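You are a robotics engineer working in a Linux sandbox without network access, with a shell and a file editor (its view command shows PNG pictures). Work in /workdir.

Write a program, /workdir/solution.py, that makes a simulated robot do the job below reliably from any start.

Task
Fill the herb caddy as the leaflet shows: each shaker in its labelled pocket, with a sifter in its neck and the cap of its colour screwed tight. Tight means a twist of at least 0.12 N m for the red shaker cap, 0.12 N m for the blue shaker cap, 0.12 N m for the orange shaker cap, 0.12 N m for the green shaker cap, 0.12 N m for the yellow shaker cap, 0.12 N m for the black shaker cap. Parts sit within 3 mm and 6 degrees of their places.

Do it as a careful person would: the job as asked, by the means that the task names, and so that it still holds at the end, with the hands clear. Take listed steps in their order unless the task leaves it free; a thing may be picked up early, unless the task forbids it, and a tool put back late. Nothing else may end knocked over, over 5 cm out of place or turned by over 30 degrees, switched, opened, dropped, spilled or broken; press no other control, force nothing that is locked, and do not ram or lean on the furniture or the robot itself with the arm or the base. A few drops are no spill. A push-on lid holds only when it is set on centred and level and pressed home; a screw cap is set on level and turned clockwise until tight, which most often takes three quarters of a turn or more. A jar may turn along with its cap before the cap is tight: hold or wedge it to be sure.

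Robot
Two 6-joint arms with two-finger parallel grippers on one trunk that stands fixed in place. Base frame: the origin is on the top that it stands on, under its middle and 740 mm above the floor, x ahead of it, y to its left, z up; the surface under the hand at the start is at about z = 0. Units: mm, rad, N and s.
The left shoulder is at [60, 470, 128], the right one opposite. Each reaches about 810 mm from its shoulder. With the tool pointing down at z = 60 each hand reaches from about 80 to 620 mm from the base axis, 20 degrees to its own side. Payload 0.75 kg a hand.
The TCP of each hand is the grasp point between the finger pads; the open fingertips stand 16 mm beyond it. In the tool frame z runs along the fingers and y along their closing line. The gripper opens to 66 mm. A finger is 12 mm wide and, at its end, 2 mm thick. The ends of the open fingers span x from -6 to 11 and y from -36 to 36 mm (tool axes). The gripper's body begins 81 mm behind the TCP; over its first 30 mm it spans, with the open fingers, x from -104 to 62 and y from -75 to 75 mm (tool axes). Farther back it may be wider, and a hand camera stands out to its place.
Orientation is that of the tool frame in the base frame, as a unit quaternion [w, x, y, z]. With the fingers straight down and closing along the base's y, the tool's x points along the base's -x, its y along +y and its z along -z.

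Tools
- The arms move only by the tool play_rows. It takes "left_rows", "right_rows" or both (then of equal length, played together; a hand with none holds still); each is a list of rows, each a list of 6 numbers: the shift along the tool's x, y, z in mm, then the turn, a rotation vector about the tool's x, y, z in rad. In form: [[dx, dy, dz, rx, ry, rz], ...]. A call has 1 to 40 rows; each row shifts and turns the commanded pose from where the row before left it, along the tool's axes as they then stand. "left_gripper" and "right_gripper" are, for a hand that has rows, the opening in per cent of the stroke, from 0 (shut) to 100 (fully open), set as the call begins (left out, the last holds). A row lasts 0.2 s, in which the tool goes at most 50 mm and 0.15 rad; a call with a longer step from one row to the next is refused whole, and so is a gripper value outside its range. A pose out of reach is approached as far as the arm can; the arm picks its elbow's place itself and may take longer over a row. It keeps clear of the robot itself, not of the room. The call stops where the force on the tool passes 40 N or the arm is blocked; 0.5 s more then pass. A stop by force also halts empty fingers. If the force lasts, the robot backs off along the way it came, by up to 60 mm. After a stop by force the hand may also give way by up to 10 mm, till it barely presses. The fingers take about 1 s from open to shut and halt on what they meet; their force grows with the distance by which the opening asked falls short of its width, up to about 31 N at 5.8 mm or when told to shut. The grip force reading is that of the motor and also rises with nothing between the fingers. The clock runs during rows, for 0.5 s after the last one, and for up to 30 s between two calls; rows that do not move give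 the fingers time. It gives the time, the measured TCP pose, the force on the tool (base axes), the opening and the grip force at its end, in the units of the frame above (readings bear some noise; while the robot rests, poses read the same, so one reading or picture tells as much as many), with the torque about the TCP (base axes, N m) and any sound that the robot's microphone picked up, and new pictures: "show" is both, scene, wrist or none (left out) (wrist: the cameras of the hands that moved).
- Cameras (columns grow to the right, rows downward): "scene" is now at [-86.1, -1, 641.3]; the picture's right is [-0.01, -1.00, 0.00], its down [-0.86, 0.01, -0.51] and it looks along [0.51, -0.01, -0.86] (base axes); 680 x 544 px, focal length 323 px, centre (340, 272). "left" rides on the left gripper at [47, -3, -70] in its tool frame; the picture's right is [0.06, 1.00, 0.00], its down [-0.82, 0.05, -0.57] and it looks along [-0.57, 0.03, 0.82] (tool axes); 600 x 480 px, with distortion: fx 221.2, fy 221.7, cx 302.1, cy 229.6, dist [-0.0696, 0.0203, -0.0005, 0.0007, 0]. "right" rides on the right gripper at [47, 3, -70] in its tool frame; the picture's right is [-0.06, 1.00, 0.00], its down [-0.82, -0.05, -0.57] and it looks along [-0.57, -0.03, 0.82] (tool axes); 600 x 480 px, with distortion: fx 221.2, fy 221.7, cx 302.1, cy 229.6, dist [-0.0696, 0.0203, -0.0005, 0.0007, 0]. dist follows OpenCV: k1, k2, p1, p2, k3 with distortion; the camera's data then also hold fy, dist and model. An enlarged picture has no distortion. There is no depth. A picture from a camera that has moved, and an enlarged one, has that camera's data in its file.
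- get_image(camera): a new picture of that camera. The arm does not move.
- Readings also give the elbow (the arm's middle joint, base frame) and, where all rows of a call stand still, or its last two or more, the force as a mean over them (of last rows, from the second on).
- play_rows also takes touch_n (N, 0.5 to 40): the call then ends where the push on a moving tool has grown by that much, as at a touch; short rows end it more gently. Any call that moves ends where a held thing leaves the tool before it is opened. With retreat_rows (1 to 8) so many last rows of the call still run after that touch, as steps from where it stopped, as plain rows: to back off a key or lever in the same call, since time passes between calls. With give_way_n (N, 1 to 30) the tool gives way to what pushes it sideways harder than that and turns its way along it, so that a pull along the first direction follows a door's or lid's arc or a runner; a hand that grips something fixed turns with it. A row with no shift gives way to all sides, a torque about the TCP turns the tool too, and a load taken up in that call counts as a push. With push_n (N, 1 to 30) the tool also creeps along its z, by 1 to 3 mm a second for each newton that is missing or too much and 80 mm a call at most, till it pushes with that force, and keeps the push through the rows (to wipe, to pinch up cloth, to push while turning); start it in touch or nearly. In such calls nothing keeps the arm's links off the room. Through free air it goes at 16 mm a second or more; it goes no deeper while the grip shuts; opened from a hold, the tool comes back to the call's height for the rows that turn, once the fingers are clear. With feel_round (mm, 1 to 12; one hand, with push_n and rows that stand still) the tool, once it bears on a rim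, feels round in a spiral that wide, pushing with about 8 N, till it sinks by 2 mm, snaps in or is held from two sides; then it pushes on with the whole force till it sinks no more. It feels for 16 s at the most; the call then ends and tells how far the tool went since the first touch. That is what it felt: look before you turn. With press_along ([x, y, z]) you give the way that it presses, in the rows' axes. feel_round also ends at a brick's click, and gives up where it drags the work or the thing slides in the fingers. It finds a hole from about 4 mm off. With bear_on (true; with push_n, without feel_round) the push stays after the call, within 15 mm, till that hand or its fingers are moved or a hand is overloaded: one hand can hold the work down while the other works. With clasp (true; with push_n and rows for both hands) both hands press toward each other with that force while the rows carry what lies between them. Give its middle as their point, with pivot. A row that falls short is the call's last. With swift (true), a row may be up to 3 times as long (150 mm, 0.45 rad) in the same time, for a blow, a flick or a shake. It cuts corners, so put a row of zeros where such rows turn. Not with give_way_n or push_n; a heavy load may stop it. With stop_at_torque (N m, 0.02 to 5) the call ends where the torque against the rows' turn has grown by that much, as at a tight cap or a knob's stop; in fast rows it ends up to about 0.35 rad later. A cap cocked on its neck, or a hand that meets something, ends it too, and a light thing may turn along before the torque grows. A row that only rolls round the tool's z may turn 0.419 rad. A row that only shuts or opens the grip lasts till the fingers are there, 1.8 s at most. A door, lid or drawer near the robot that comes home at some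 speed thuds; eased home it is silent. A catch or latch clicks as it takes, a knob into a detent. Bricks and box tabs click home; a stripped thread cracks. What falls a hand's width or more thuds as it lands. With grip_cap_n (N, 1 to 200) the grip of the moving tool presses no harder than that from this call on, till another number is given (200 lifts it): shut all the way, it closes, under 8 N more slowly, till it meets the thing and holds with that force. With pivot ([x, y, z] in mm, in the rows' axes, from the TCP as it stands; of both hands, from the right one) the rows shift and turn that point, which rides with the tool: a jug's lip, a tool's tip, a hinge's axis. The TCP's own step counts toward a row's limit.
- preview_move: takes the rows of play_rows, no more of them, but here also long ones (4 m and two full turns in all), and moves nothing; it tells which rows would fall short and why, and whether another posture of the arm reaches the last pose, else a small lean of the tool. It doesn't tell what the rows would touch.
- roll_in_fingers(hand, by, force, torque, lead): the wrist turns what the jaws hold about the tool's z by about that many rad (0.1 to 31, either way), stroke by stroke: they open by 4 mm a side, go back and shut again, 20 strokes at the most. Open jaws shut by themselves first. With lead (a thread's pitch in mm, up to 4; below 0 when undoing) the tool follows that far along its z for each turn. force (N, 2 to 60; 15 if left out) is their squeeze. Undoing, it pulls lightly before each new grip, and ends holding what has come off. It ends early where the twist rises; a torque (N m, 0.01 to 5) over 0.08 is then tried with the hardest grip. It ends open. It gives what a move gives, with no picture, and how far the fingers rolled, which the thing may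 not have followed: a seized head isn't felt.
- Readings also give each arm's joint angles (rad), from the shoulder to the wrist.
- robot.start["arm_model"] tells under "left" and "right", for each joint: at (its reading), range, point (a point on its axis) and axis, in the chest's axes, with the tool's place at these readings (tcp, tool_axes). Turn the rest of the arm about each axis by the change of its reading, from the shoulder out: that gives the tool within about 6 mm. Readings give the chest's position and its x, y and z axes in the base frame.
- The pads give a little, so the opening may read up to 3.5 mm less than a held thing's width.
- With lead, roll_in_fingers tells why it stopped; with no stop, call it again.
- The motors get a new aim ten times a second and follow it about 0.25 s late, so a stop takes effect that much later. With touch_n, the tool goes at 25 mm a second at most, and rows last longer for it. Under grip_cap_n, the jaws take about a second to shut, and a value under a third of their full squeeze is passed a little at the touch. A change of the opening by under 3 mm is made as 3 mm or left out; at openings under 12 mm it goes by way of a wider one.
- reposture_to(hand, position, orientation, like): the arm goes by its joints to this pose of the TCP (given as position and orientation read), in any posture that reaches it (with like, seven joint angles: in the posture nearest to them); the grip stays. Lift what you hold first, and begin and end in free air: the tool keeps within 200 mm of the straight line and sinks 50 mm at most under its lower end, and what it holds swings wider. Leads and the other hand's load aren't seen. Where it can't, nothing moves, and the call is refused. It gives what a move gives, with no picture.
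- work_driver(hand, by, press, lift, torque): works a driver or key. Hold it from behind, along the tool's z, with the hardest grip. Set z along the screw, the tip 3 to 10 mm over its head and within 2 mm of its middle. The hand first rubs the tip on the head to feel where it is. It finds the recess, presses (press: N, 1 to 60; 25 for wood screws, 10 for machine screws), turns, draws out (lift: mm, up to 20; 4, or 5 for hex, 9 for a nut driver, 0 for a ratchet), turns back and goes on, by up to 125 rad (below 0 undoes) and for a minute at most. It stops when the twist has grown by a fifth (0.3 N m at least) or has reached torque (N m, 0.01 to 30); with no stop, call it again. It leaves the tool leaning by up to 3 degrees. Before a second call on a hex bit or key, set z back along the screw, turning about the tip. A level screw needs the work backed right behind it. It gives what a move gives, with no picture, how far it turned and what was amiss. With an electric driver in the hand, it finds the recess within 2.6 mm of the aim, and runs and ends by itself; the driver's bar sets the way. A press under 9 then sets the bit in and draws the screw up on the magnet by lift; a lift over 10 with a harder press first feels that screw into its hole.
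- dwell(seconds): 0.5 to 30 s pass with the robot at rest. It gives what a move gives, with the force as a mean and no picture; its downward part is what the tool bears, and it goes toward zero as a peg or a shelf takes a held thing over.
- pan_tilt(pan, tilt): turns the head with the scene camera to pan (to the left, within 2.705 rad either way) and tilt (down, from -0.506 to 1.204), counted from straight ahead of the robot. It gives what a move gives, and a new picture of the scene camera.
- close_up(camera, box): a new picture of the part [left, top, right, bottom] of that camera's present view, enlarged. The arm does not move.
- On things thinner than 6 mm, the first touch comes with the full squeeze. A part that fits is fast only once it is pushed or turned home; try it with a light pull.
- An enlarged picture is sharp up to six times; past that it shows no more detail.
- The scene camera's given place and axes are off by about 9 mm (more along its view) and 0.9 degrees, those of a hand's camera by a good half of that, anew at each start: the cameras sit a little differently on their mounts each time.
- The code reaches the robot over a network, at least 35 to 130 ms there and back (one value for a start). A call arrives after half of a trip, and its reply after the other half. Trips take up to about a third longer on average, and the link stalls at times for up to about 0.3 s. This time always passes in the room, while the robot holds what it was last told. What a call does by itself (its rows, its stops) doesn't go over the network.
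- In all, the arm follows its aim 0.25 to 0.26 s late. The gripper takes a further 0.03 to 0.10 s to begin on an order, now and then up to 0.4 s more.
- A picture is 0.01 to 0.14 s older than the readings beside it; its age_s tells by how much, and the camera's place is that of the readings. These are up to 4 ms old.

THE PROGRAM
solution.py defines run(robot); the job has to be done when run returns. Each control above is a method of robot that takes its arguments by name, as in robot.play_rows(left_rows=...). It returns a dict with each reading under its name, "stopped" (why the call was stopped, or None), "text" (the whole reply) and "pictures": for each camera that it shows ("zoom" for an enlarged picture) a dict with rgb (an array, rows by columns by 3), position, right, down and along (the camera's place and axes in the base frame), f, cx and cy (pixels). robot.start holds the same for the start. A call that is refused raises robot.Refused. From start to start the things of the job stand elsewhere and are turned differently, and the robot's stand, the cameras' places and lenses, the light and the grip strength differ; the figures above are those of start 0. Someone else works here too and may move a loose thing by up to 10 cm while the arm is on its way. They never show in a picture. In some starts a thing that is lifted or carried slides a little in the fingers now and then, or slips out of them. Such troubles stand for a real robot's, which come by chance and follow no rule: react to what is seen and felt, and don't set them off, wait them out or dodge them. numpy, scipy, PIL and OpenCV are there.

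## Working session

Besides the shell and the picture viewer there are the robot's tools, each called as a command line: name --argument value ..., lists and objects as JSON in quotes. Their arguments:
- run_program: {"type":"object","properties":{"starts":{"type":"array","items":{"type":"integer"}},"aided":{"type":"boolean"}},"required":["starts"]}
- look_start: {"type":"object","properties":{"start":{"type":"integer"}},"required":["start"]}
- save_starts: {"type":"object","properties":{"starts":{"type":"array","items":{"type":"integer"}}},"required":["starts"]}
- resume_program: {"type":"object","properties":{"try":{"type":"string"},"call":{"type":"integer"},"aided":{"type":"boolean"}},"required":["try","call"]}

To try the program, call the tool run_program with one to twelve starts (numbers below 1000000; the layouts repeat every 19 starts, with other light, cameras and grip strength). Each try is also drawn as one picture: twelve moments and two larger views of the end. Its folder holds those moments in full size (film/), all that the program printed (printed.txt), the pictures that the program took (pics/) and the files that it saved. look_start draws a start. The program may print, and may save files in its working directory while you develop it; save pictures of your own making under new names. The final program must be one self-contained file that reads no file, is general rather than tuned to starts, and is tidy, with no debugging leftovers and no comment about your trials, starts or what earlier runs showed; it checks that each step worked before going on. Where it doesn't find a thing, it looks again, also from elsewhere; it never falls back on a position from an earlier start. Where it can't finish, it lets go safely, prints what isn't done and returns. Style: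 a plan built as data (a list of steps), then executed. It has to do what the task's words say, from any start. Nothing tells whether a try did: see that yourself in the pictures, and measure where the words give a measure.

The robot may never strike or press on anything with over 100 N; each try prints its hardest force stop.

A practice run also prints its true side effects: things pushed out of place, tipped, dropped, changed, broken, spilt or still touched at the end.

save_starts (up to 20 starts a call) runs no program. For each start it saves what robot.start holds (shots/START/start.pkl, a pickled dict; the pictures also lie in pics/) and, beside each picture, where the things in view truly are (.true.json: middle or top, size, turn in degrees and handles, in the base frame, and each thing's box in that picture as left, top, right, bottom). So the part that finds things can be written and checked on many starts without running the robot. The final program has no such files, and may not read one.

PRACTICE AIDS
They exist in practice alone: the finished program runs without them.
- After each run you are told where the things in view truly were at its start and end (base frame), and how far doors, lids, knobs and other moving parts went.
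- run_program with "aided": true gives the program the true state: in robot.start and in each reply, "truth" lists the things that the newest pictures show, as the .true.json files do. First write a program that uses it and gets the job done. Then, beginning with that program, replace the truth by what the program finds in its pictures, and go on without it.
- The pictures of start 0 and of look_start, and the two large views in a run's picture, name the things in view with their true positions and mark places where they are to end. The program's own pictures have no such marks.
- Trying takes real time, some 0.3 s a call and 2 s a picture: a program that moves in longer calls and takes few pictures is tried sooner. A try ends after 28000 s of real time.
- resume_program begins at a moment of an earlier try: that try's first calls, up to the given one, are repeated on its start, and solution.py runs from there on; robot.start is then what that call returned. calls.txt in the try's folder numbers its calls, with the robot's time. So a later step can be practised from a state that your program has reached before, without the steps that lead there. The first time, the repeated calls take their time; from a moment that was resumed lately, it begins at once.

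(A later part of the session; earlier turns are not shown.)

```bash
cd /workdir && cat src/p2_vision.py
```

```text
# ------------------------------------------------------------------ pictures

TABLE_RGB = np.array([200.0, 175.0, 135.0])
# hue, its tolerance, least saturation
TINTS = {"red": (0, 10, 0.42), "orange": (25, 7, 0.58), "yellow": (51, 7, 0.55),
         "green": (128, 26, 0.25), "blue": (218, 16, 0.42)}


def hsv_of(rgb):
    flat = np.ascontiguousarray(rgb, np.float32).reshape(1, -1, 3) / 255
    return np.moveaxis(cv2.cvtColor(flat, cv2.COLOR_RGB2HSV).reshape(np.shape(rgb)), -1, 0)


def likeness(kind, rgb):
    """How much each colour is of a kind, from 0 to 1."""
    if kind == "any":
        return np.ones(np.shape(rgb)[:-1])
    if kind.startswith("not "):
        return 1 - likeness(kind[4:], rgb)
    hue, saturation, value = hsv_of(rgb)

    def near(middle, tolerance):
        return ramp(-np.abs(wrapped(hue - middle, 360)), -1.6 * tolerance, -0.8 * tolerance)

    if kind == "black":
        return ramp(-value, -0.5, -0.4) * ramp(-saturation * value, -0.13, -0.09)
    if kind == "white":
        return ramp(-saturation, -0.25, -0.15) * ramp(value, 0.2, 0.3)
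    if kind == "wood":
        return (near(38, 11) * ramp(saturation, 0.13, 0.2) * ramp(-saturation, -0.72, -0.62)
                * ramp(value, 0.25, 0.35))
    middle, tolerance, least = TINTS[kind]
    return near(middle, tolerance) * ramp(saturation, least - 0.05, least + 0.08) * ramp(value, 0.1, 0.16)


def meeting(inner, outer, within, beyond):
    """How well the colours on the two sides of an edge are of the kinds expected there."""
    if inner in ("dark", "bright"):
        rise = np.log((beyond.mean(-1) + 8) / (within.mean(-1) + 8))
        return ramp(rise if inner == "dark" else -rise, 0.05, 0.3)
    return likeness(inner, within) * likeness(outer, beyond)


def balance_of(rgb):
    """The gains that give the wood in a picture its standard colour; None if little wood shows."""
    some = rgb[::4, ::4].astype(np.float32)
    hue, saturation, value = hsv_of(some)
    wood = (hue > 20) & (hue < 70) & (saturation > 0.1) & (saturation < 0.55) & (value > 0.3)
    return TABLE_RGB / np.median(some[wood], 0) if wood.mean() > 0.06 else None


def camera_pose(picture):
    u, _, v = np.linalg.svd(np.array([picture["right"], picture["down"], picture["along"]], float).T)
    return pose(u @ v, picture["position"])


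class View:
    """A colour-balanced picture, its camera's pose, and a mask of what is known to be in the way."""

    def __init__(self, picture, camera, gains):
        self.image = np.asarray(picture["rgb"], np.float32) * np.asarray(gains, np.float32)
        self.focal = np.array([picture["f"], picture.get("fy", picture["f"])], float)
        self.centre = np.array([picture["cx"], picture["cy"]], float) - 0.5
        self.distortion = picture.get("dist")
        self.camera = camera
        self.size = np.array(self.image.shape[1::-1])
        self.clear = np.ones(self.image.shape[:2], np.float32)
        self.maps = {}

    def pixels_of(self, local):
        """Pixels of points given in the camera's frame."""
        flat = local[..., :2] / np.maximum(local[..., 2:], 1.0)
        if self.distortion is not None:
            k1, k2, p1, p2, k3 = self.distortion
            x, y = np.moveaxis(np.clip(flat, -4, 4), -1, 0)
            r2 = np.minimum(x * x + y * y, 4.5)
            k = 1 + r2 * (k1 + r2 * (k2 + r2 * k3))
            flat = np.stack([x * k + 2 * p1 * x * y + p2 * (r2 + 2 * x * x),
                             y * k + p1 * (r2 + 2 * y * y) + 2 * p2 * x * y], -1)
        return np.clip(flat * self.focal + self.centre, -20000, 20000)

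    def pixels(self, points):
        return self.pixels_of(carried(inverse(self.camera), points))

    def sample(self, pixels, image=None):
        image = self.image if image is None else image
        flat = pixels.reshape(-1, 2).astype(np.float32)
        rows = np.vstack([flat, np.zeros((512 - len(flat) % 512, 2), np.float32)]).reshape(-1, 512, 2)
        values = cv2.remap(image, rows, None, cv2.INTER_LINEAR, borderMode=cv2.BORDER_CONSTANT)
        return values.reshape((-1,) + image.shape[2:])[:len(flat)].reshape(pixels.shape[:-1] + image.shape[2:])

    def share(self, kind, points):
        """How much the picture shows this kind of colour at each point."""
        if kind not in self.maps:
            self.maps[kind] = likeness(kind, cv2.GaussianBlur(self.image, (0, 0), 0.7)).astype(np.float32)
        pixels = self.pixels(points)
        return self.sample(pixels, self.maps[kind]) * self.sample(pixels, self.clear)

    def shows(self, points):
        return self.sample(self.pixels(points), self.clear) > 0.99

    def without(self, bodies):
        """The same view with convex bodies, each given by points, masked."""
        view = copy.copy(self)
        view.clear = self.clear.copy()
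        for points in bodies:
            local = carried(inverse(self.camera), points)
            if local[:, 2].min() > 3:
                hull = cv2.convexHull(np.round(self.pixels_of(local)).astype(np.int32))
                cv2.fillConvexPoly(view.clear, hull, 0)
                cv2.polylines(view.clear, [hull], True, 0, 5)
        return view

    def box_round(self, points):
        """The part of the picture that holds these points, as close_up takes it."""
        pixels = self.pixels(points).reshape(-1, 2)
        low, high = np.clip(pixels.min(0), 0, self.size - 20), np.clip(pixels.max(0), 20, self.size)
        return [int(low[0]), int(low[1]), int(np.ceil(high[0])), int(np.ceil(high[1]))]


# ------------------------------------------------------------------ outlines

# Points on an edge, its direction there, a direction to its outer side, the colours on both sides.
Edge = namedtuple("Edge", "points along out inner outer")


def circle(radius, z, count=40):
    out = heading(np.arange(count) * 2 * np.pi / count)
    return radius * out + z * UP, out


def rounded_square(half, corner, z):
    """Points round a square with round corners, and their outward normals."""
    straight = half - corner
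    bend = heading(np.radians([15, 35, 55, 75]))
    side = np.array([[half, y, 0] for y in np.linspace(-straight, straight, 11)])
    points = np.vstack([side, [straight, straight, 0] + corner * bend])
    out = np.vstack([np.tile([1.0, 0, 0], (len(side), 1)), bend])
    quarters = [turn(k * np.pi / 2 * UP).T for k in range(4)]
    return np.vstack([points @ q for q in quarters]) + z * UP, np.vstack([out @ q for q in quarters])


def facing(points, out, eye):
    """The cosine between a wall's normal and the way to the eye."""
    way = eye - points
    return np.sum(out * way, 1) / np.linalg.norm(way, axis=1)


def flanks(points, out, eye, heights, inner, outer):
    """The two upright edges along which a wall of this cross-section ends for the eye."""
    across = np.cross(UP, eye) / max(np.hypot(*eye[:2]), 1e-6)
    way = points[:, :2] - eye[:2]
    angle = np.arctan2(way @ across[:2], way @ -eye[:2] / max(np.hypot(*eye[:2]), 1e-6))
    if np.ptp(angle) > 2.2:
        return []
    ends = [angle.argmin(), angle.argmax()]
    return [Edge(at_height(points[i], 0) + np.outer(heights, UP), np.tile(UP, (len(heights), 1)),
                 np.tile(out[i], (len(heights), 1)), inner, outer) for i in ends]


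def caddy_outline(eye, colour=None):
    edges = []
    for name, pocket in POCKETS.items():
        rim = ([(x, s * LABEL_HALF[1], 0, s) for s in (-1, 1) for x in np.linspace(-26, 26, 14)]
               + [(s * LABEL_HALF[0], y, s, 0) for s in (-1, 1) for y in np.linspace(-6, 6, 6)])
        rim = np.array(rim, float)
        out = at_height(rim[:, 2:], 0)
        edges.append(Edge(at_height(rim[:, :2] + pocket + LABEL_SHIFT, CADDY_TOP),
                          np.cross(UP, out), out, name, "wood"))
    return edges


def shaker_outline(eye, colour):
    """The band's edges where it faces the eye, its rim where its dark inside shows, and the herbs' top."""
    sides = ("dark", "bright") if colour == "black" else (colour, "not " + colour)
    points, out = rounded_square(SHAKER_HALF, SHAKER_CORNER, 0)
    along = np.cross(UP, out)
    edges = flanks(points, out, eye, np.linspace(BAND[0] + 3, BAND[1] - 3, 8), *sides)
    for z, way in zip(BAND, (-UP, UP)):
        seen = facing(points + z * UP, out, eye) > 0.1
        edges.append(Edge(points[seen] + z * UP, along[seen], np.tile(way, (seen.sum(), 1)), *sides))
    seen = np.abs(facing(points + BAND[1] * UP, out, eye) + 0.14) < 0.14
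    edges.append(Edge(points[seen] + BAND[1] * UP, along[seen], out[seen], "dark", "bright"))
    points, out = rounded_square(HERB_HALF, HERB_CORNER, HERB_TOP)
    seen = facing(points, out, eye) > -0.25
    return edges + [Edge(points[seen], along[seen], out[seen], "bright", "dark")]


def rim_outline(eye, radius, top, bevel, inner, outer, count):
    """A disc's bevelled rim: its silhouette, and the bevel's lower edge where the wall faces the eye."""
    rim, out = circle(radius, top - bevel, count)
    near = facing(rim, out, eye)
    rim += np.where(facing(rim, out + UP, eye)[:, None] < 0, bevel * (UP - out), 0)
    return [Edge(points[seen], np.cross(UP, out[seen]), way[seen], inner, beyond) for points, seen, way, beyond
            in ((rim, near < 0, out, outer), (rim - bevel / 6 * out, near > 0.08, out - UP, "any"))]


def sifter_outline(eye, colour=None):
    points, out = circle(HOLE_RADIUS, SIFTER_TOP, 10)
    holes = np.vstack([np.zeros(3), circle(HOLE_RING, 0, 6)[0]])
    out = np.tile(out, (len(holes), 1))
    return [Edge((holes[:, None] + points).reshape(-1, 3), np.cross(UP, out), out, "any", "white"),
            *rim_outline(eye, SIFTER_RADIUS, SIFTER_TOP, SIFTER_BEVEL, "white", "any", 32)]


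def cap_outline(eye, colour):
    foot, out = circle(CAP_RADIUS, 0, 72)
    seen, sides = facing(foot, out, eye) > 0.05, (colour, "not " + colour)
    return [*flanks(foot, out, eye, np.linspace(3, CAP_TOP - 4, 6), *sides),
            Edge(foot[seen], np.cross(UP, out[seen]), out[seen], *sides),
            *rim_outline(eye, CAP_RADIUS, CAP_TOP, CAP_BEVEL, *sides, 72)]


Kind = namedtuple("Kind", "outline top width symmetry")
KINDS = {"caddy": Kind(caddy_outline, CADDY_TOP, 2 * CADDY_HALF[0], 2 * np.pi),
         "shaker": Kind(shaker_outline, SHAKER_TOP, 2 * SHAKER_HALF, np.pi / 2),
         "sifter": Kind(sifter_outline, SIFTER_TOP, 2 * SIFTER_RADIUS, np.pi / 3),
         "cap": Kind(cap_outline, CAP_TOP, 2 * CAP_RADIUS, None)}


def body_of(kind):
    """Points that span a thing, in its own frame."""
    if kind == "caddy":
        return np.vstack([at_height(grid([-1, 1], [-1, 1]).reshape(-1, 2) * CADDY_HALF, z) for z in (0, CADDY_TOP)])
    if kind == "shaker":
        return np.vstack([rounded_square(SHAKER_HALF, SHAKER_CORNER, z)[0] for z in (0, 64)]
                         + [circle(18, SHAKER_TOP, 16)[0]])
    return np.vstack([circle(KINDS[kind].width / 2, z, 24)[0] for z in (0, KINDS[kind].top)])


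# ------------------------------------------------------------------ fitting an outline

# seen: the share of the edge points in view that were found; count: how many that is;
# firmness: the information that the picture gave on a nudge of the pose.
Fit = namedtuple("Fit", "pose seen count firmness")


def trace(view, T, edge, reach):
    """Looks across an edge, `reach` mm to each side, for where its two colours meet."""
    points = carried(T, edge.points)
    here = view.pixels(points)
    along = view.pixels(points + 0.1 * edge.along @ T[:3, :3].T) - here
    normal = along[:, ::-1] * [1, -1] / (np.linalg.norm(along, axis=1, keepdims=True) + 1e-9)
    normal *= np.sign(np.sum(normal * (view.pixels(points + 0.1 * edge.out @ T[:3, :3].T) - here), 1))[:, None]
    scale = view.focal[0] / max(np.mean(carried(inverse(view.camera), points)[:, 2]), 20.0)
    span = max(reach * scale, 1.5)
    step = max(0.5, span / 24)
    side = int(np.ceil(max(1.5, 0.45 * scale) / step))
    half = int(np.ceil(span / step))
    offsets = step * np.arange(-half - side - 2, half + side + 3)
    across = here[:, None] + offsets[None, :, None] * normal[:, None]
    colours, clear = view.sample(across), view.sample(across, view.clear) > 0.99
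    change = np.linalg.norm(np.gradient(colours, axis=1), axis=2)
    at = np.arange(side + 2, len(offsets) - side - 2)
    merit = (meeting(edge.inner, edge.outer, colours[:, at - side], colours[:, at + side])
             * clear[:, at - side] * clear[:, at + side]
             * (change[:, at] >= change[:, at - 1]) * (change[:, at] >= change[:, at + 1]))
    jump = np.linalg.norm(colours[:, at + side] - colours[:, at - side], axis=2)
    score = merit * np.minimum(jump, 50) * (1 - 0.5 * (offsets[at] / (span + step)) ** 2)
    best, rows = score.argmax(1), np.arange(len(points))
    peak = at[best][:, None] + np.arange(-2, 3)
    weight = change[rows[:, None], peak] ** 2 + 1e-6
    offset = np.sum(weight * offsets[peak], 1) / weight.sum(1)
    found = (merit[rows, best] > 0.25) & (jump[rows, best] > 10)
    middle = len(offsets) // 2
    visible = clear[:, middle - side] & clear[:, middle + side]
    return here + offset[:, None] * normal, normal, found, visible, np.full(len(points), scale)


def fit_outline(view, kind, colour, guess, doubt, reaches):
    """Fits a thing's pose to its edges, looking for them ever nearer to where they are expected.

    doubt gives how far the pose may lie from the guess, as a nudge in the thing's own frame.
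    """
    T, prior = guess, np.diag(1 / np.asarray(doubt, float) ** 2)
    for reach in reaches:
        edges = KINDS[kind].outline(carried(inverse(T), view.camera[:3, 3]), colour)
        traces = [(edge.points,) + trace(view, T, edge, reach) for edge in edges if len(edge.points)]
        points, target, normal, found, visible, scale = (np.concatenate(part) for part in zip(*traces))
        if found.sum() < 8:
            return Fit(guess, 0.0, 0, np.zeros((6, 6)))

        def misses(at):
            return np.sum((target - view.pixels(carried(at, points))) * normal, 1)

        for _ in range(3):
            miss = misses(T)
            steps = np.diag([0.02] * 3 + [0.0004] * 3)
            slope = np.stack([(miss - misses(T @ nudge(step))) / step.sum() for step in steps], 1)
            noise = np.maximum(0.4, 0.12 * scale)
            spread = max(1.0, 1.2 * np.median(np.abs(miss / noise)[found]))
            weight = found / (1 + (miss / noise / spread / 2.5) ** 2) ** 2 / (noise * spread) ** 2
            weight *= min(1.0, 40 / found.sum())
            firmness = slope.T @ (slope * weight[:, None])
            pull = prior @ nudge_of(inverse(guess) @ T)
            T = T @ nudge(np.linalg.solve(firmness + prior, slope.T @ (weight * miss) - pull))
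    good = found & (np.abs(misses(T)) < np.maximum(0.9, 0.45 * scale))
    return Fit(T, good.sum() / max(visible.sum(), good.sum(), 1), int(good.sum()), firmness)


# ------------------------------------------------------------------ finding things

def peaks(score, places, least, spacing, most):
    """The indices of the best scores that lie at least `spacing` apart."""
    order = np.argsort(-score, axis=None)[:4000]
    order = order[score.ravel()[order] > least]
    flat, chosen = places.reshape(-1, places.shape[-1]), []
    while len(order) and len(chosen) < most:
        chosen.append(order[0])
        order = order[np.hypot(*(flat[order, :2] - flat[order[0], :2]).T) > spacing]
    return chosen


def spot_caddy(view, colour, low, high, foot):
    """Rough poses of the caddy: where labels of the right colours lie in bare wood."""
    cell, border = 2, 70
    places = grid(np.arange(low[0] - cell * border, high[0] + cell * border, cell),
                  np.arange(low[1] - cell * border, high[1] + cell * border, cell))
    maps = {kind: cv2.blur(view.share(kind, at_height(places, foot + CADDY_TOP)), (3, 3)) for kind in (*POCKETS, "wood")}
    inner = places[border:-border, border:-border]

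    def layer(kind, offset):
        i, j = border + np.round(offset / cell).astype(int)
        return maps[kind][i:i + inner.shape[0], j:j + inner.shape[1]]

    yaws = np.radians(np.arange(0, 360, 4))
    scores = []
    for yaw in yaws:
        rotation, score = turn(yaw * UP)[:2, :2], 0
        for name, pocket in POCKETS.items():
            for x in (-22, 0, 22):
                middle = pocket + LABEL_SHIFT + [x, 0]
                ink = sum(layer(name, rotation @ (middle + [0, y])) for y in (-5, 5))
                wood = np.minimum(*(layer("wood", rotation @ (middle + [0, y])) for y in (-11, 11)))
                score = score + ink * (0.2 + wood)
        scores.append(score)
    best, score = np.argmax(scores, 0), np.max(scores, 0)
    return [standing(at_height(inner.reshape(-1, 2)[i], foot), yaws[best.ravel()[i]])
            for i in peaks(score, inner, max(2.0, 0.6 * score.max()), 30, 3)]


def spot_shaker(view, colour, low, high, foot):
    """Rough poses of a shaker: where its band shows on the faces that are turned to the camera."""
    places = at_height(grid(np.arange(low[0], high[0], 3), np.arange(low[1], high[1], 3)).reshape(-1, 2), foot)
    way = view.camera[:3, 3] - places
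    front = places + SHAKER_HALF * heading(np.arctan2(way[:, 1], way[:, 0]))
    places = places[sum(view.share(colour, front + z * UP) for z in (BAND[0] + 4, BAND[1] - 4)) > 1]
    if not len(places):
        return []
    yaws = np.radians(np.arange(0, 90, 10))
    points, out = (part[::2] for part in rounded_square(SHAKER_HALF, SHAKER_CORNER, 0))
    herbs = 0.5 if colour == "black" else -1
    layers = ((BAND[0] - 4, herbs), (BAND[0] + 3, 1), (BAND[1] - 3, 1), (BAND[1] + 5, herbs))
    scores = []
    for yaw in yaws:
        ring, normal = (part @ turn(yaw * UP).T for part in (points, out))
        wall = places[:, None] + ring
        way = view.camera[:3, 3] - wall - np.mean(BAND) * UP
        slant = np.sum(way * normal, 2) / np.linalg.norm(way, axis=2)
        front, behind = ramp(slant, 0.05, 0.4), slant < 0.1
        band = sum(weight * view.share(colour, wall + z * UP) for z, weight in layers)
        beyond = 1 - view.share("not " + colour, wall + 4 * normal + BAND[1] * UP)
        scores.append(np.sum(band * front, 1) / (front.sum(1) + 1) / (2 + max(2 * herbs, 0))
                      - np.sum(beyond * behind, 1) / (behind.sum(1) + 1))
    best, score = np.argmax(scores, 0), np.max(scores, 0)
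    return [standing(places[i], yaws[best[i]]) for i in peaks(score, places, 0.2, 6, 8)]


def spot_sifter(view, colour, low, high, foot):
    """Rough poses of sifters: where the pattern of holes shows in white."""
    cell, half = 0.7, 17
    places = grid(np.arange(low[0] - 12, high[0] + 12, cell), np.arange(low[1] - 12, high[1] + 12, cell))
    points = at_height(places, foot + SIFTER_TOP)
    rgb = cv2.GaussianBlur(view.sample(view.pixels(points)), (0, 0), 0.6)
    plate = cv2.medianBlur(np.clip(0.8 * rgb, 0, 255).astype(np.uint8), 13)
    spots = np.minimum(np.linalg.norm(0.8 * rgb - plate, axis=2), 40).astype(np.float32)
    patch = grid(*[cell * np.arange(-half, half + 1)] * 2)
    yaws = np.radians(np.arange(0, 60, 7.5))
    scores = []
    for yaw in yaws:
        holes = np.vstack([np.zeros(3), HOLE_RING * heading(yaw + np.arange(6) * np.pi / 3)])[:, :2]
        pattern = 1 - ramp(np.linalg.norm(patch[:, :, None] - holes, axis=3).min(2), 1.3, 3.0)
        scores.append(cv2.matchTemplate(spots, pattern.astype(np.float32), cv2.TM_CCOEFF_NORMED))
    inner = np.s_[half:-half, half:-half]
    white = cv2.blur(view.share("white", points), (2 * half, 2 * half))[inner]
    best, score = np.argmax(scores, 0), np.max(scores, 0) * ramp(white, 0.3, 0.55)
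    return [standing(at_height(places[inner].reshape(-1, 2)[i], foot), yaws[best.ravel()[i]])
            for i in peaks(score, places[inner], 0.5, 25, 12)]


def spot_cap(view, colour, low, high, foot):
    """Rough poses of a cap: where a disc of its colour ends on the side away from the camera."""
    places = at_height(grid(np.arange(low[0], high[0], 2), np.arange(low[1], high[1], 2)).reshape(-1, 2), foot)
    places = places[view.share(colour, places + CAP_TOP * UP) > 0.5]
    if not len(places):
        return []
    disc = np.vstack([circle(18, CAP_TOP, 16)[0], circle(9, CAP_TOP, 6)[0]])
    away = places - view.camera[:3, 3]
    beyond = 26 * heading(np.arctan2(away[:, 1], away[:, 0])[:, None] + np.radians(np.arange(-100, 101, 20)))
    score = (view.share(colour, places[:, None] + disc).mean(1)
             - view.share(colour, places[:, None] + beyond + CAP_TOP * UP).mean(1))
    return [standing(places[i]) for i in peaks(score, places, 0.5, 25, 4)]


SPOTTERS = {"caddy": spot_caddy, "shaker": spot_shaker, "sifter": spot_sifter, "cap": spot_cap}
LEAST_SEEN = {"caddy": 0.45, "shaker": 0.48, "sifter": 0.6, "cap": 0.45}


def find(view, kind, colour, low, high, doubt, foot=2.0, guess=None):
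    """Fits of the things of this kind that stand between two corners, the clearest first.

    A guess is tried as well, and gives the height and the tilt that the fits are drawn to.
    """
    reaches = (1.5, 1.2, 1, 0.8) if kind == "sifter" else (5, 4, 3, 2, 1.2, 0.8)
    roughs = SPOTTERS[kind](view, colour, low, high, foot)
    if guess is not None:
        roughs = [guess] + [like(guess, rough, KINDS[kind].symmetry) for rough in roughs]
    fits = [fit_outline(view, kind, colour, rough, doubt, reaches) for rough in roughs]
    return sorted((fit for fit in fits if fit.seen >= LEAST_SEEN[kind] and fit.count >= 20), key=clarity, reverse=True)


def clarity(fit):
    return fit.seen * np.sqrt(fit.count)


def like(guess, rough, symmetry):
    """The guess, moved to a rough place and turned to the nearest match of its heading."""
    twist = wrapped(yaw_of(rough) - yaw_of(guess), symmetry) if symmetry else 0.0
    return pose(guess[:3, :3] @ turn(twist * UP), at_height(rough[:3, 3], guess[2, 3]))


def find_near(view, kind, colour, guess, within, doubt):
    """The clearest fit of a thing that is thought to be within some mm of a pose, or None."""
    place = guess[:3, 3]
    fits = find(view, kind, colour, place[:2] - within, place[:2] + within, doubt, place[2], guess)
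    return fits[0] if fits else None
```

```bash
cd /workdir && cat src/p3_arm.py
```

```text
# ------------------------------------------------------------------ the arms

JOINTS = [0, 1, 3, 4, 5, 6]
DEAD_BAND = np.array([2.5, 12.5, 6.0, 3.0, 3.0, 2.5]) / 1000
USUAL_LAG = np.array([0.0, 2.0, -7.0, 0.0, 0.0, 0.0]) / 1000
LAG_PER_MM = np.array([0.0, -0.046, 0.0, 0.0, 0.0, 0.0]) / 1000
SCATTER = np.array([1.5, 3.0, 4.0, 2.0, 3.0, 2.5]) / 1000
STRAIGHT_ELBOW, WRIST_TO_TCP, FULL_REACH, FULL_ROLL = 0.3, 200.0, 590.0, 2.8
STROKE, TIP = 66.0, 16.0
STILL = [0.0] * 6
SIGHT = np.array([-0.25, 0.0, 0.97])
# What an arm's readings may be off by: joint offsets, sag of shoulder and elbow with reach,
# a shift of the arm's foot, and a nudge of the camera on its mount.
ERROR_SIZES = np.array([0.03] * 6 + [0.015] * 2 + [12, 12, 6] + [4] * 3 + [0.008] * 3)


def fingers(opening):
    """Convex pieces that cover both fingers as the hand's camera sees them, in the tool's frame."""
    pieces = ([(8.5, 0, 16), (8.5, 2.5, 16), (-2, 0, 16), (9, 23, -18), (-42, 14, -52)],
              [(9, 23, -18), (9, 110, -22), (-42, 14, -52), (-29, 13, -67), (9, 110, -67)])
    return [(np.array(piece) + [0, opening / 2, 0]) * [1, side, 1] for piece in pieces for side in (-1, 1)]


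def hand(opening):
    """Points on the outside of the fingers and of the gripper's body, in the tool's frame."""
    profile = ((-3, 9, 2.5, 16), (-7, 9, 7, 8), (-12, 9, 12, 0), (-25, 9, 23, -18), (-30, 9, 45, -24))
    half = [(x, opening / 2 + y, z) for back, front, y, z in profile for x in (back, front)]
    half += [(62, 15, -60), (25, 75, -81), (-25, 75, -81), (-70, 30, -81), (-104, 25, -81), (-104, 0, -81)]
    return np.vstack([np.array(half) * [1, side, 1] for side in (-1, 1)])


def read_pose(reply, side):
    w, x, y, z = reply[side + "_orientation"]
    return pose(Rotation.from_quat([x, y, z, w]).as_matrix(), reply[side + "_position"])


class Chain:
    """An arm's kinematics, both as the motors read them and as they truly are."""

    def __init__(self, start, side):
        model = {key: np.array(value) for key, value in start["arm_model"][side].items()}
        chest = pose(np.array(start["chest axes"], float).T, start["chest position"])
        self.zero, self.limits = model["at"][JOINTS], model["range"][JOINTS]
        self.limits[2, 0] = STRAIGHT_ELBOW
        self.points = carried(chest, model["point"][JOINTS])
        self.axes = model["axis"][JOINTS] @ chest[:3, :3].T
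        self.axes /= np.linalg.norm(self.axes, axis=1, keepdims=True)
        self.home = chest @ pose(turn(turn_of(model["tool_axes"].T)), model["tcp"])
        self.shoulder = self.points[1]
        self.clockwise = np.sign(self.axes[5] @ self.home[:3, 2])
        self.mount = inverse(read_pose(start, side)) @ camera_pose(start["pictures"][side])
        self.errors = np.zeros(len(ERROR_SIZES))

    def forward(self, joints):
        """The tool's pose as it would be read, and its Jacobian."""
        T, points, axes = np.eye(4), [], []
        for rotation, point, axis in zip(turn(self.axes * (joints - self.zero)[:, None]), self.points, self.axes):
            points.append(carried(T, point))
            axes.append(T[:3, :3] @ axis)
            T = T @ pose(rotation, point - rotation @ point)
        T = T @ self.home
        return T, np.hstack([np.cross(axes, T[:3, 3] - points), axes]).T

    def backward(self, target, joints):
        """The joints, nearest to the given ones, at which this pose would be read."""
        for _ in range(40):
            T, jacobian = self.forward(joints)
            step = np.linalg.lstsq(jacobian, way_between(T, target), rcond=None)[0]
            joints = np.clip(joints + step * min(1, 0.3 / (np.abs(step).max() + 1e-12)), *self.limits.T)
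            if np.abs(step).max() < 1e-5:
                break
        return joints

    def offsets(self, place):
        reach = apart(place, self.shoulder) / 450 - 1
        return self.errors[:6] + reach * np.r_[0, self.errors[6:8], 0, 0, 0]

    def true_pose(self, joints):
        place = self.forward(joints + self.errors[:6])[0][:3, 3] + self.errors[8:11]
        return shifted(self.forward(joints + self.offsets(place))[0], self.errors[8:11])

    def joints_for(self, target, near):
        offsets = self.offsets(target[:3, 3])
        return self.backward(shifted(target, -self.errors[8:11]), near + offsets) - offsets

    def camera(self):
        """The hand camera's pose in the tool's frame."""
        return self.mount @ nudge(self.errors[11:])

    def fit_errors(self, sightings, caddy):
        """Fits the errors to sightings of the caddy: (joints, its pose for the camera, firmness).

        Returns the worst miss that is left, in standard deviations.
        """
        slack = np.diag([0.25] * 3 + [0.0012] * 3) ** 2
        weights = [np.linalg.cholesky(np.linalg.inv(np.linalg.inv(firmness) + slack)).T for *_, firmness in sightings]

        def misses(scaled):
            self.errors = scaled * ERROR_SIZES
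            view = self.camera()
            return np.concatenate([scaled] + [weight @ nudge_of(inverse(caddy) @ self.true_pose(joints) @ view @ seen)
                                              for weight, (joints, seen, _) in zip(weights, sightings)])

        best = least_squares(misses, self.errors / ERROR_SIZES, ftol=1e-4)
        return float(np.abs(misses(best.x)).max())

    def looking_at(self, point, distance, roll, lean=(0, 0)):
        """A tool pose within reach from which the camera sees this point clear of the fingers."""
        azimuth = bearing(np.asarray(point) - self.shoulder)
        for outward in np.arange(lean[0], 0.9, 0.01):
            rotation = turn(azimuth * UP) @ turn([lean[1], -outward, 0]) @ turn(roll * UP) @ DOWN
            target = pose(rotation, point - rotation @ (self.mount[:3, 3] + distance * SIGHT))
            if self.stretch(target) <= FULL_REACH - 15:
                return target
        raise Trouble("that place cannot be looked at")

    def radius(self, places):
        return apart(places, self.shoulder + self.errors[8:11])

    def stretch(self, target):
        """How far the wrist is from the shoulder when the tool has this pose."""
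        wrist = target[:3, 3] - WRIST_TO_TCP * target[:3, 2]
        return float(np.linalg.norm(wrist - self.shoulder - self.errors[8:11]))

    def within_reach(self, target, point=(0, 0, 0)):
        """The pose itself, or leant outward about a point of the tool as little as it takes to reach it."""
        axis = np.cross(heading(bearing(target[:3, 3] - self.shoulder)), UP)
        for lean in np.arange(0, 0.7, 0.005):
            rotation = turn(lean * axis) @ target[:3, :3]
            leant = pose(rotation, carried(target, point) - rotation @ point)
            if self.stretch(leant) <= FULL_REACH:
                return leant
        raise Trouble("that place is out of reach")

    def polar(self, T):
        """A pose as azimuth, radius, height, two tilts and roll: good numbers to interpolate."""
        azimuth = bearing(T[:3, 3] - self.shoulder)
        local = turn(-azimuth * UP) @ T[:3, :3]
        axis = np.cross(-UP, local[:, 2])
        tilt = axis * tilt_of(T) / max(np.linalg.norm(axis), 1e-9)
        return np.array([azimuth, apart(T[:3, 3], self.shoulder), T[2, 3], *tilt[:2], yaw_of(turn(-tilt) @ local)])

    def from_polar(self, numbers):
        azimuth, radius, z, *tilt, roll = numbers
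        return pose(turn(azimuth * UP) @ turn([*tilt, 0]) @ turn(roll * UP) @ DOWN,
                    at_height(self.shoulder + radius * heading(azimuth), z))

    def roll_for(self, place, yaw):
        return wrapped(yaw - bearing(np.asarray(place) - self.shoulder))


class Arm:
    """Moves one hand to true poses, making up for the dead band of each joint."""

    def __init__(self, robot, side):
        self.robot, self.side = robot, side
        self.mirror = np.array([1, 1 if side == "left" else -1, 1])
        self.chain = Chain(robot.start, side)
        self.take(robot.start)
        self.aim = self.joints.copy()
        self.lag = USUAL_LAG.copy()
        self.lost = True
        self.held = None
        self.gains = np.ones(3)
        self.lens = View(robot.start["pictures"][side], np.eye(4), self.gains)

    def take(self, reply):
        """Keeps a reply's readings."""
        self.joints = np.array(reply[self.side + "_joint angles"])[JOINTS]
        self.opening = reply[self.side + "_opening"]
        self.twist = -float(self.tool[:3, 2] @ reply[self.side + "_moment"])
        self.reply = reply
        return reply

    @property
    def tool(self):
        return self.chain.true_pose(self.joints)

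    @property
    def wrist(self):
        """How far the wrist is rolled clockwise."""
        return self.chain.clockwise * self.joints[5]

    def look(self, points=None):
        """A picture of the hand's camera with the fingers masked; given points, a close-up of them."""
        if points is None:
            picture = self.robot.get_image(camera=self.side)["pictures"][self.side]
            gains = balance_of(picture["rgb"])
            self.gains = self.gains if gains is None else gains
        else:
            self.lens.camera = self.tool @ self.chain.camera()
            picture = self.robot.close_up(camera=self.side, box=self.lens.box_round(points))["pictures"]["zoom"]
        self.joints = self.chain.backward(camera_pose(picture) @ inverse(self.chain.mount), self.joints)
        view = View(picture, self.tool @ self.chain.camera(), self.gains)
        return view.without(carried(self.tool, piece) for piece in fingers(self.opening))

    def rows(self, rows, opening=None, **options):
        options[self.side + "_rows"] = [[float(value) for value in row] for row in rows]
        if opening is not None:
            options[self.side + "_gripper"] = float(np.clip(100 * opening / STROKE, 0, 100))
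        return self.take(self.robot.play_rows(**options))

    def grip(self, opening):
        self.rows([STILL], opening)

    def relax(self):
        """Stops pressing on whatever the tool touches."""
        if self.lost:
            self.regain_aim()
        else:
            self.command([self.aim_for(self.joints)])

    def aim_for(self, joints):
        """The commanded joints under which the arm rests at these."""
        return joints + self.lag + LAG_PER_MM * self.chain.radius(self.chain.forward(joints)[0][:3, 3])

    def roll(self, angle, step, **options):
        """Rolls the tool clockwise, by at most `step` a row."""
        count = max(int(np.ceil(abs(angle) / step)), 1)
        self.aim = self.aim + np.r_[np.zeros(5), self.chain.clockwise * angle]
        if self.rows([[0, 0, 0, 0, 0, angle / count]] * count + [STILL], **options)["stopped"]:
            self.let_feel(self.reply)

    def let_feel(self, reply):
        """Takes the reply of a call in which the robot chose its own aim."""
        self.take(reply)
        self.aim, self.lost = self.aim_for(self.joints), True
        return reply

    def regain_aim(self):
        """Sets the commanded pose anew, after it has been changed by the robot."""
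        aim = self.aim_for(self.joints)
        T = self.chain.forward(aim)[0]
        x, y, z, w = Rotation.from_matrix(T[:3, :3]).as_quat()
        self.take(self.robot.reposture_to(hand=self.side, position=T[:3, 3].tolist(), orientation=[w, x, y, z],
                                          like=np.insert(aim, 2, 0).tolist()))
        self.aim, self.lost = aim, False

    def command(self, aims, opening=None):
        """Leads the commanded joints through these aims; False if the robot stopped on the way."""
        rows = []
        for aim in aims:
            count = 1
            while True:
                poses = [self.chain.forward(joints)[0] for joints in np.linspace(self.aim, aim, count + 1)]
                steps = np.array([nudge_of(inverse(a) @ b) for a, b in zip(poses, poses[1:])])
                if (np.linalg.norm(steps.reshape(-1, 2, 3), axis=2) < [49, 0.148]).all():
                    break
                count += 1
            rows.extend(steps)
            self.aim = aim
        rows.append(STILL)
        for first in range(0, len(rows), 40):
            if self.rows(rows[first:first + 40], opening)["stopped"]:
                break
        if self.reply["stopped"] or np.abs(self.aim - self.joints).max() > 0.25:
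            self.let_feel(self.reply)
            return False
        return True

    def follow(self, path, opening=None, free=True):
        """Goes through joint values, each joint led by its lag and, while it moves, by its dead band."""
        if self.lost:
            self.regain_aim()
        aims, last, way = [], self.joints, np.zeros(6)
        for joints in path:
            moves = np.abs(joints - last) > 0.0008
            way = np.where(moves, np.sign(joints - last), way)
            last = np.where(moves, joints, last)
            aims.append(self.aim_for(last) + way * DEAD_BAND)
        done = self.command(aims, opening)
        if done and free:
            self.lag += np.clip(0.25 * (last - self.joints), -0.005, 0.005)
        return done

    def path_through(self, targets, speed):
        """Joint values, one a row, for an eased move round the shoulder through these poses."""
        chain = self.chain
        keys = np.array([chain.polar(T) for T in [self.tool, *targets]])
        change = np.abs(np.diff(keys, axis=0))
        length = np.maximum(np.linalg.norm(change[:, :3] * [keys[:, 1].max(), 1, 1], axis=1) / speed,
                            (change[:, 0] + np.linalg.norm(change[:, 3:], axis=1)) / 0.14)
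        path, joints = [], self.joints
        for first, last, rows in zip(keys, keys[1:], length):
            count = int(np.ceil(1.3 * rows + 1e-6))
            shares = np.arange(1, count + 1) / count
            for share in shares - 0.045 * np.sin(2 * np.pi * shares):
                joints = chain.joints_for(chain.within_reach(chain.from_polar(first + share * (last - first))), joints)
                path.append(joints)
        return path

    def move(self, *targets, speed=45.0, opening=None, free=True):
        """Goes through these poses, at `speed` mm a row at most."""
        if not self.follow(self.path_through(targets, speed), opening, free) and free:
            raise Trouble(f"the {self.side} arm was stopped: {self.reply['stopped']}")

    def travel(self, target, height, opening=None):
        """Goes to a pose by way of a safe height."""
        here = self.tool
        over = [raised(T, height) for T in (here, target) if T[2, 3] < height - 3]
        near = apart(here[:3, 3], target[:3, 3]) < 12 and abs(wrapped(yaw_of(here) - yaw_of(target))) < 0.3
        self.move(*([] if near else over), target, opening=opening)

    def settle(self, target, point=(0, 0, 0), level=0.8, upright=1.5, tries=8, free=True):
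        """Small moves of few joints, till a point of the tool is at its place in the target pose."""
        weights = 1 / np.array([level, level, upright, 0.02, 0.02, 0.025])
        target = self.chain.within_reach(target, point)
        for left in range(tries, -1, -1):
            tool = self.tool
            miss = weights * way_between(tool @ pose(None, point), target @ pose(None, point))
            if max(np.hypot(*miss[:2]), np.hypot(*miss[3:5]), *np.abs(miss[[2, 5]])) < 1 + 0.1 * (tries - left):
                return True
            if left:
                jacobian = self.chain.forward(self.joints)[1]
                jacobian[:3] += np.cross(jacobian[3:].T, tool[:3, :3] @ np.asarray(point, float)).T
                self.follow([self.joints + surest_step(jacobian * weights[:, None], miss)], free=free)
        return False


def surest_step(jacobian, miss):
    """The joint step that mends a miss best, given that each joint that moves stops a little off."""
    best, least = None, np.inf
    for count in range(1, 64):
        used = np.array([count >> i & 1 for i in range(6)], bool)
        step = np.zeros(6)
        step[used] = np.linalg.lstsq(jacobian[:, used], miss, rcond=None)[0]
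        cost = np.sum((jacobian @ step - miss) ** 2) + np.sum((jacobian * used * SCATTER) ** 2)
        if cost < least:
            best, least = step, cost
    return best
```

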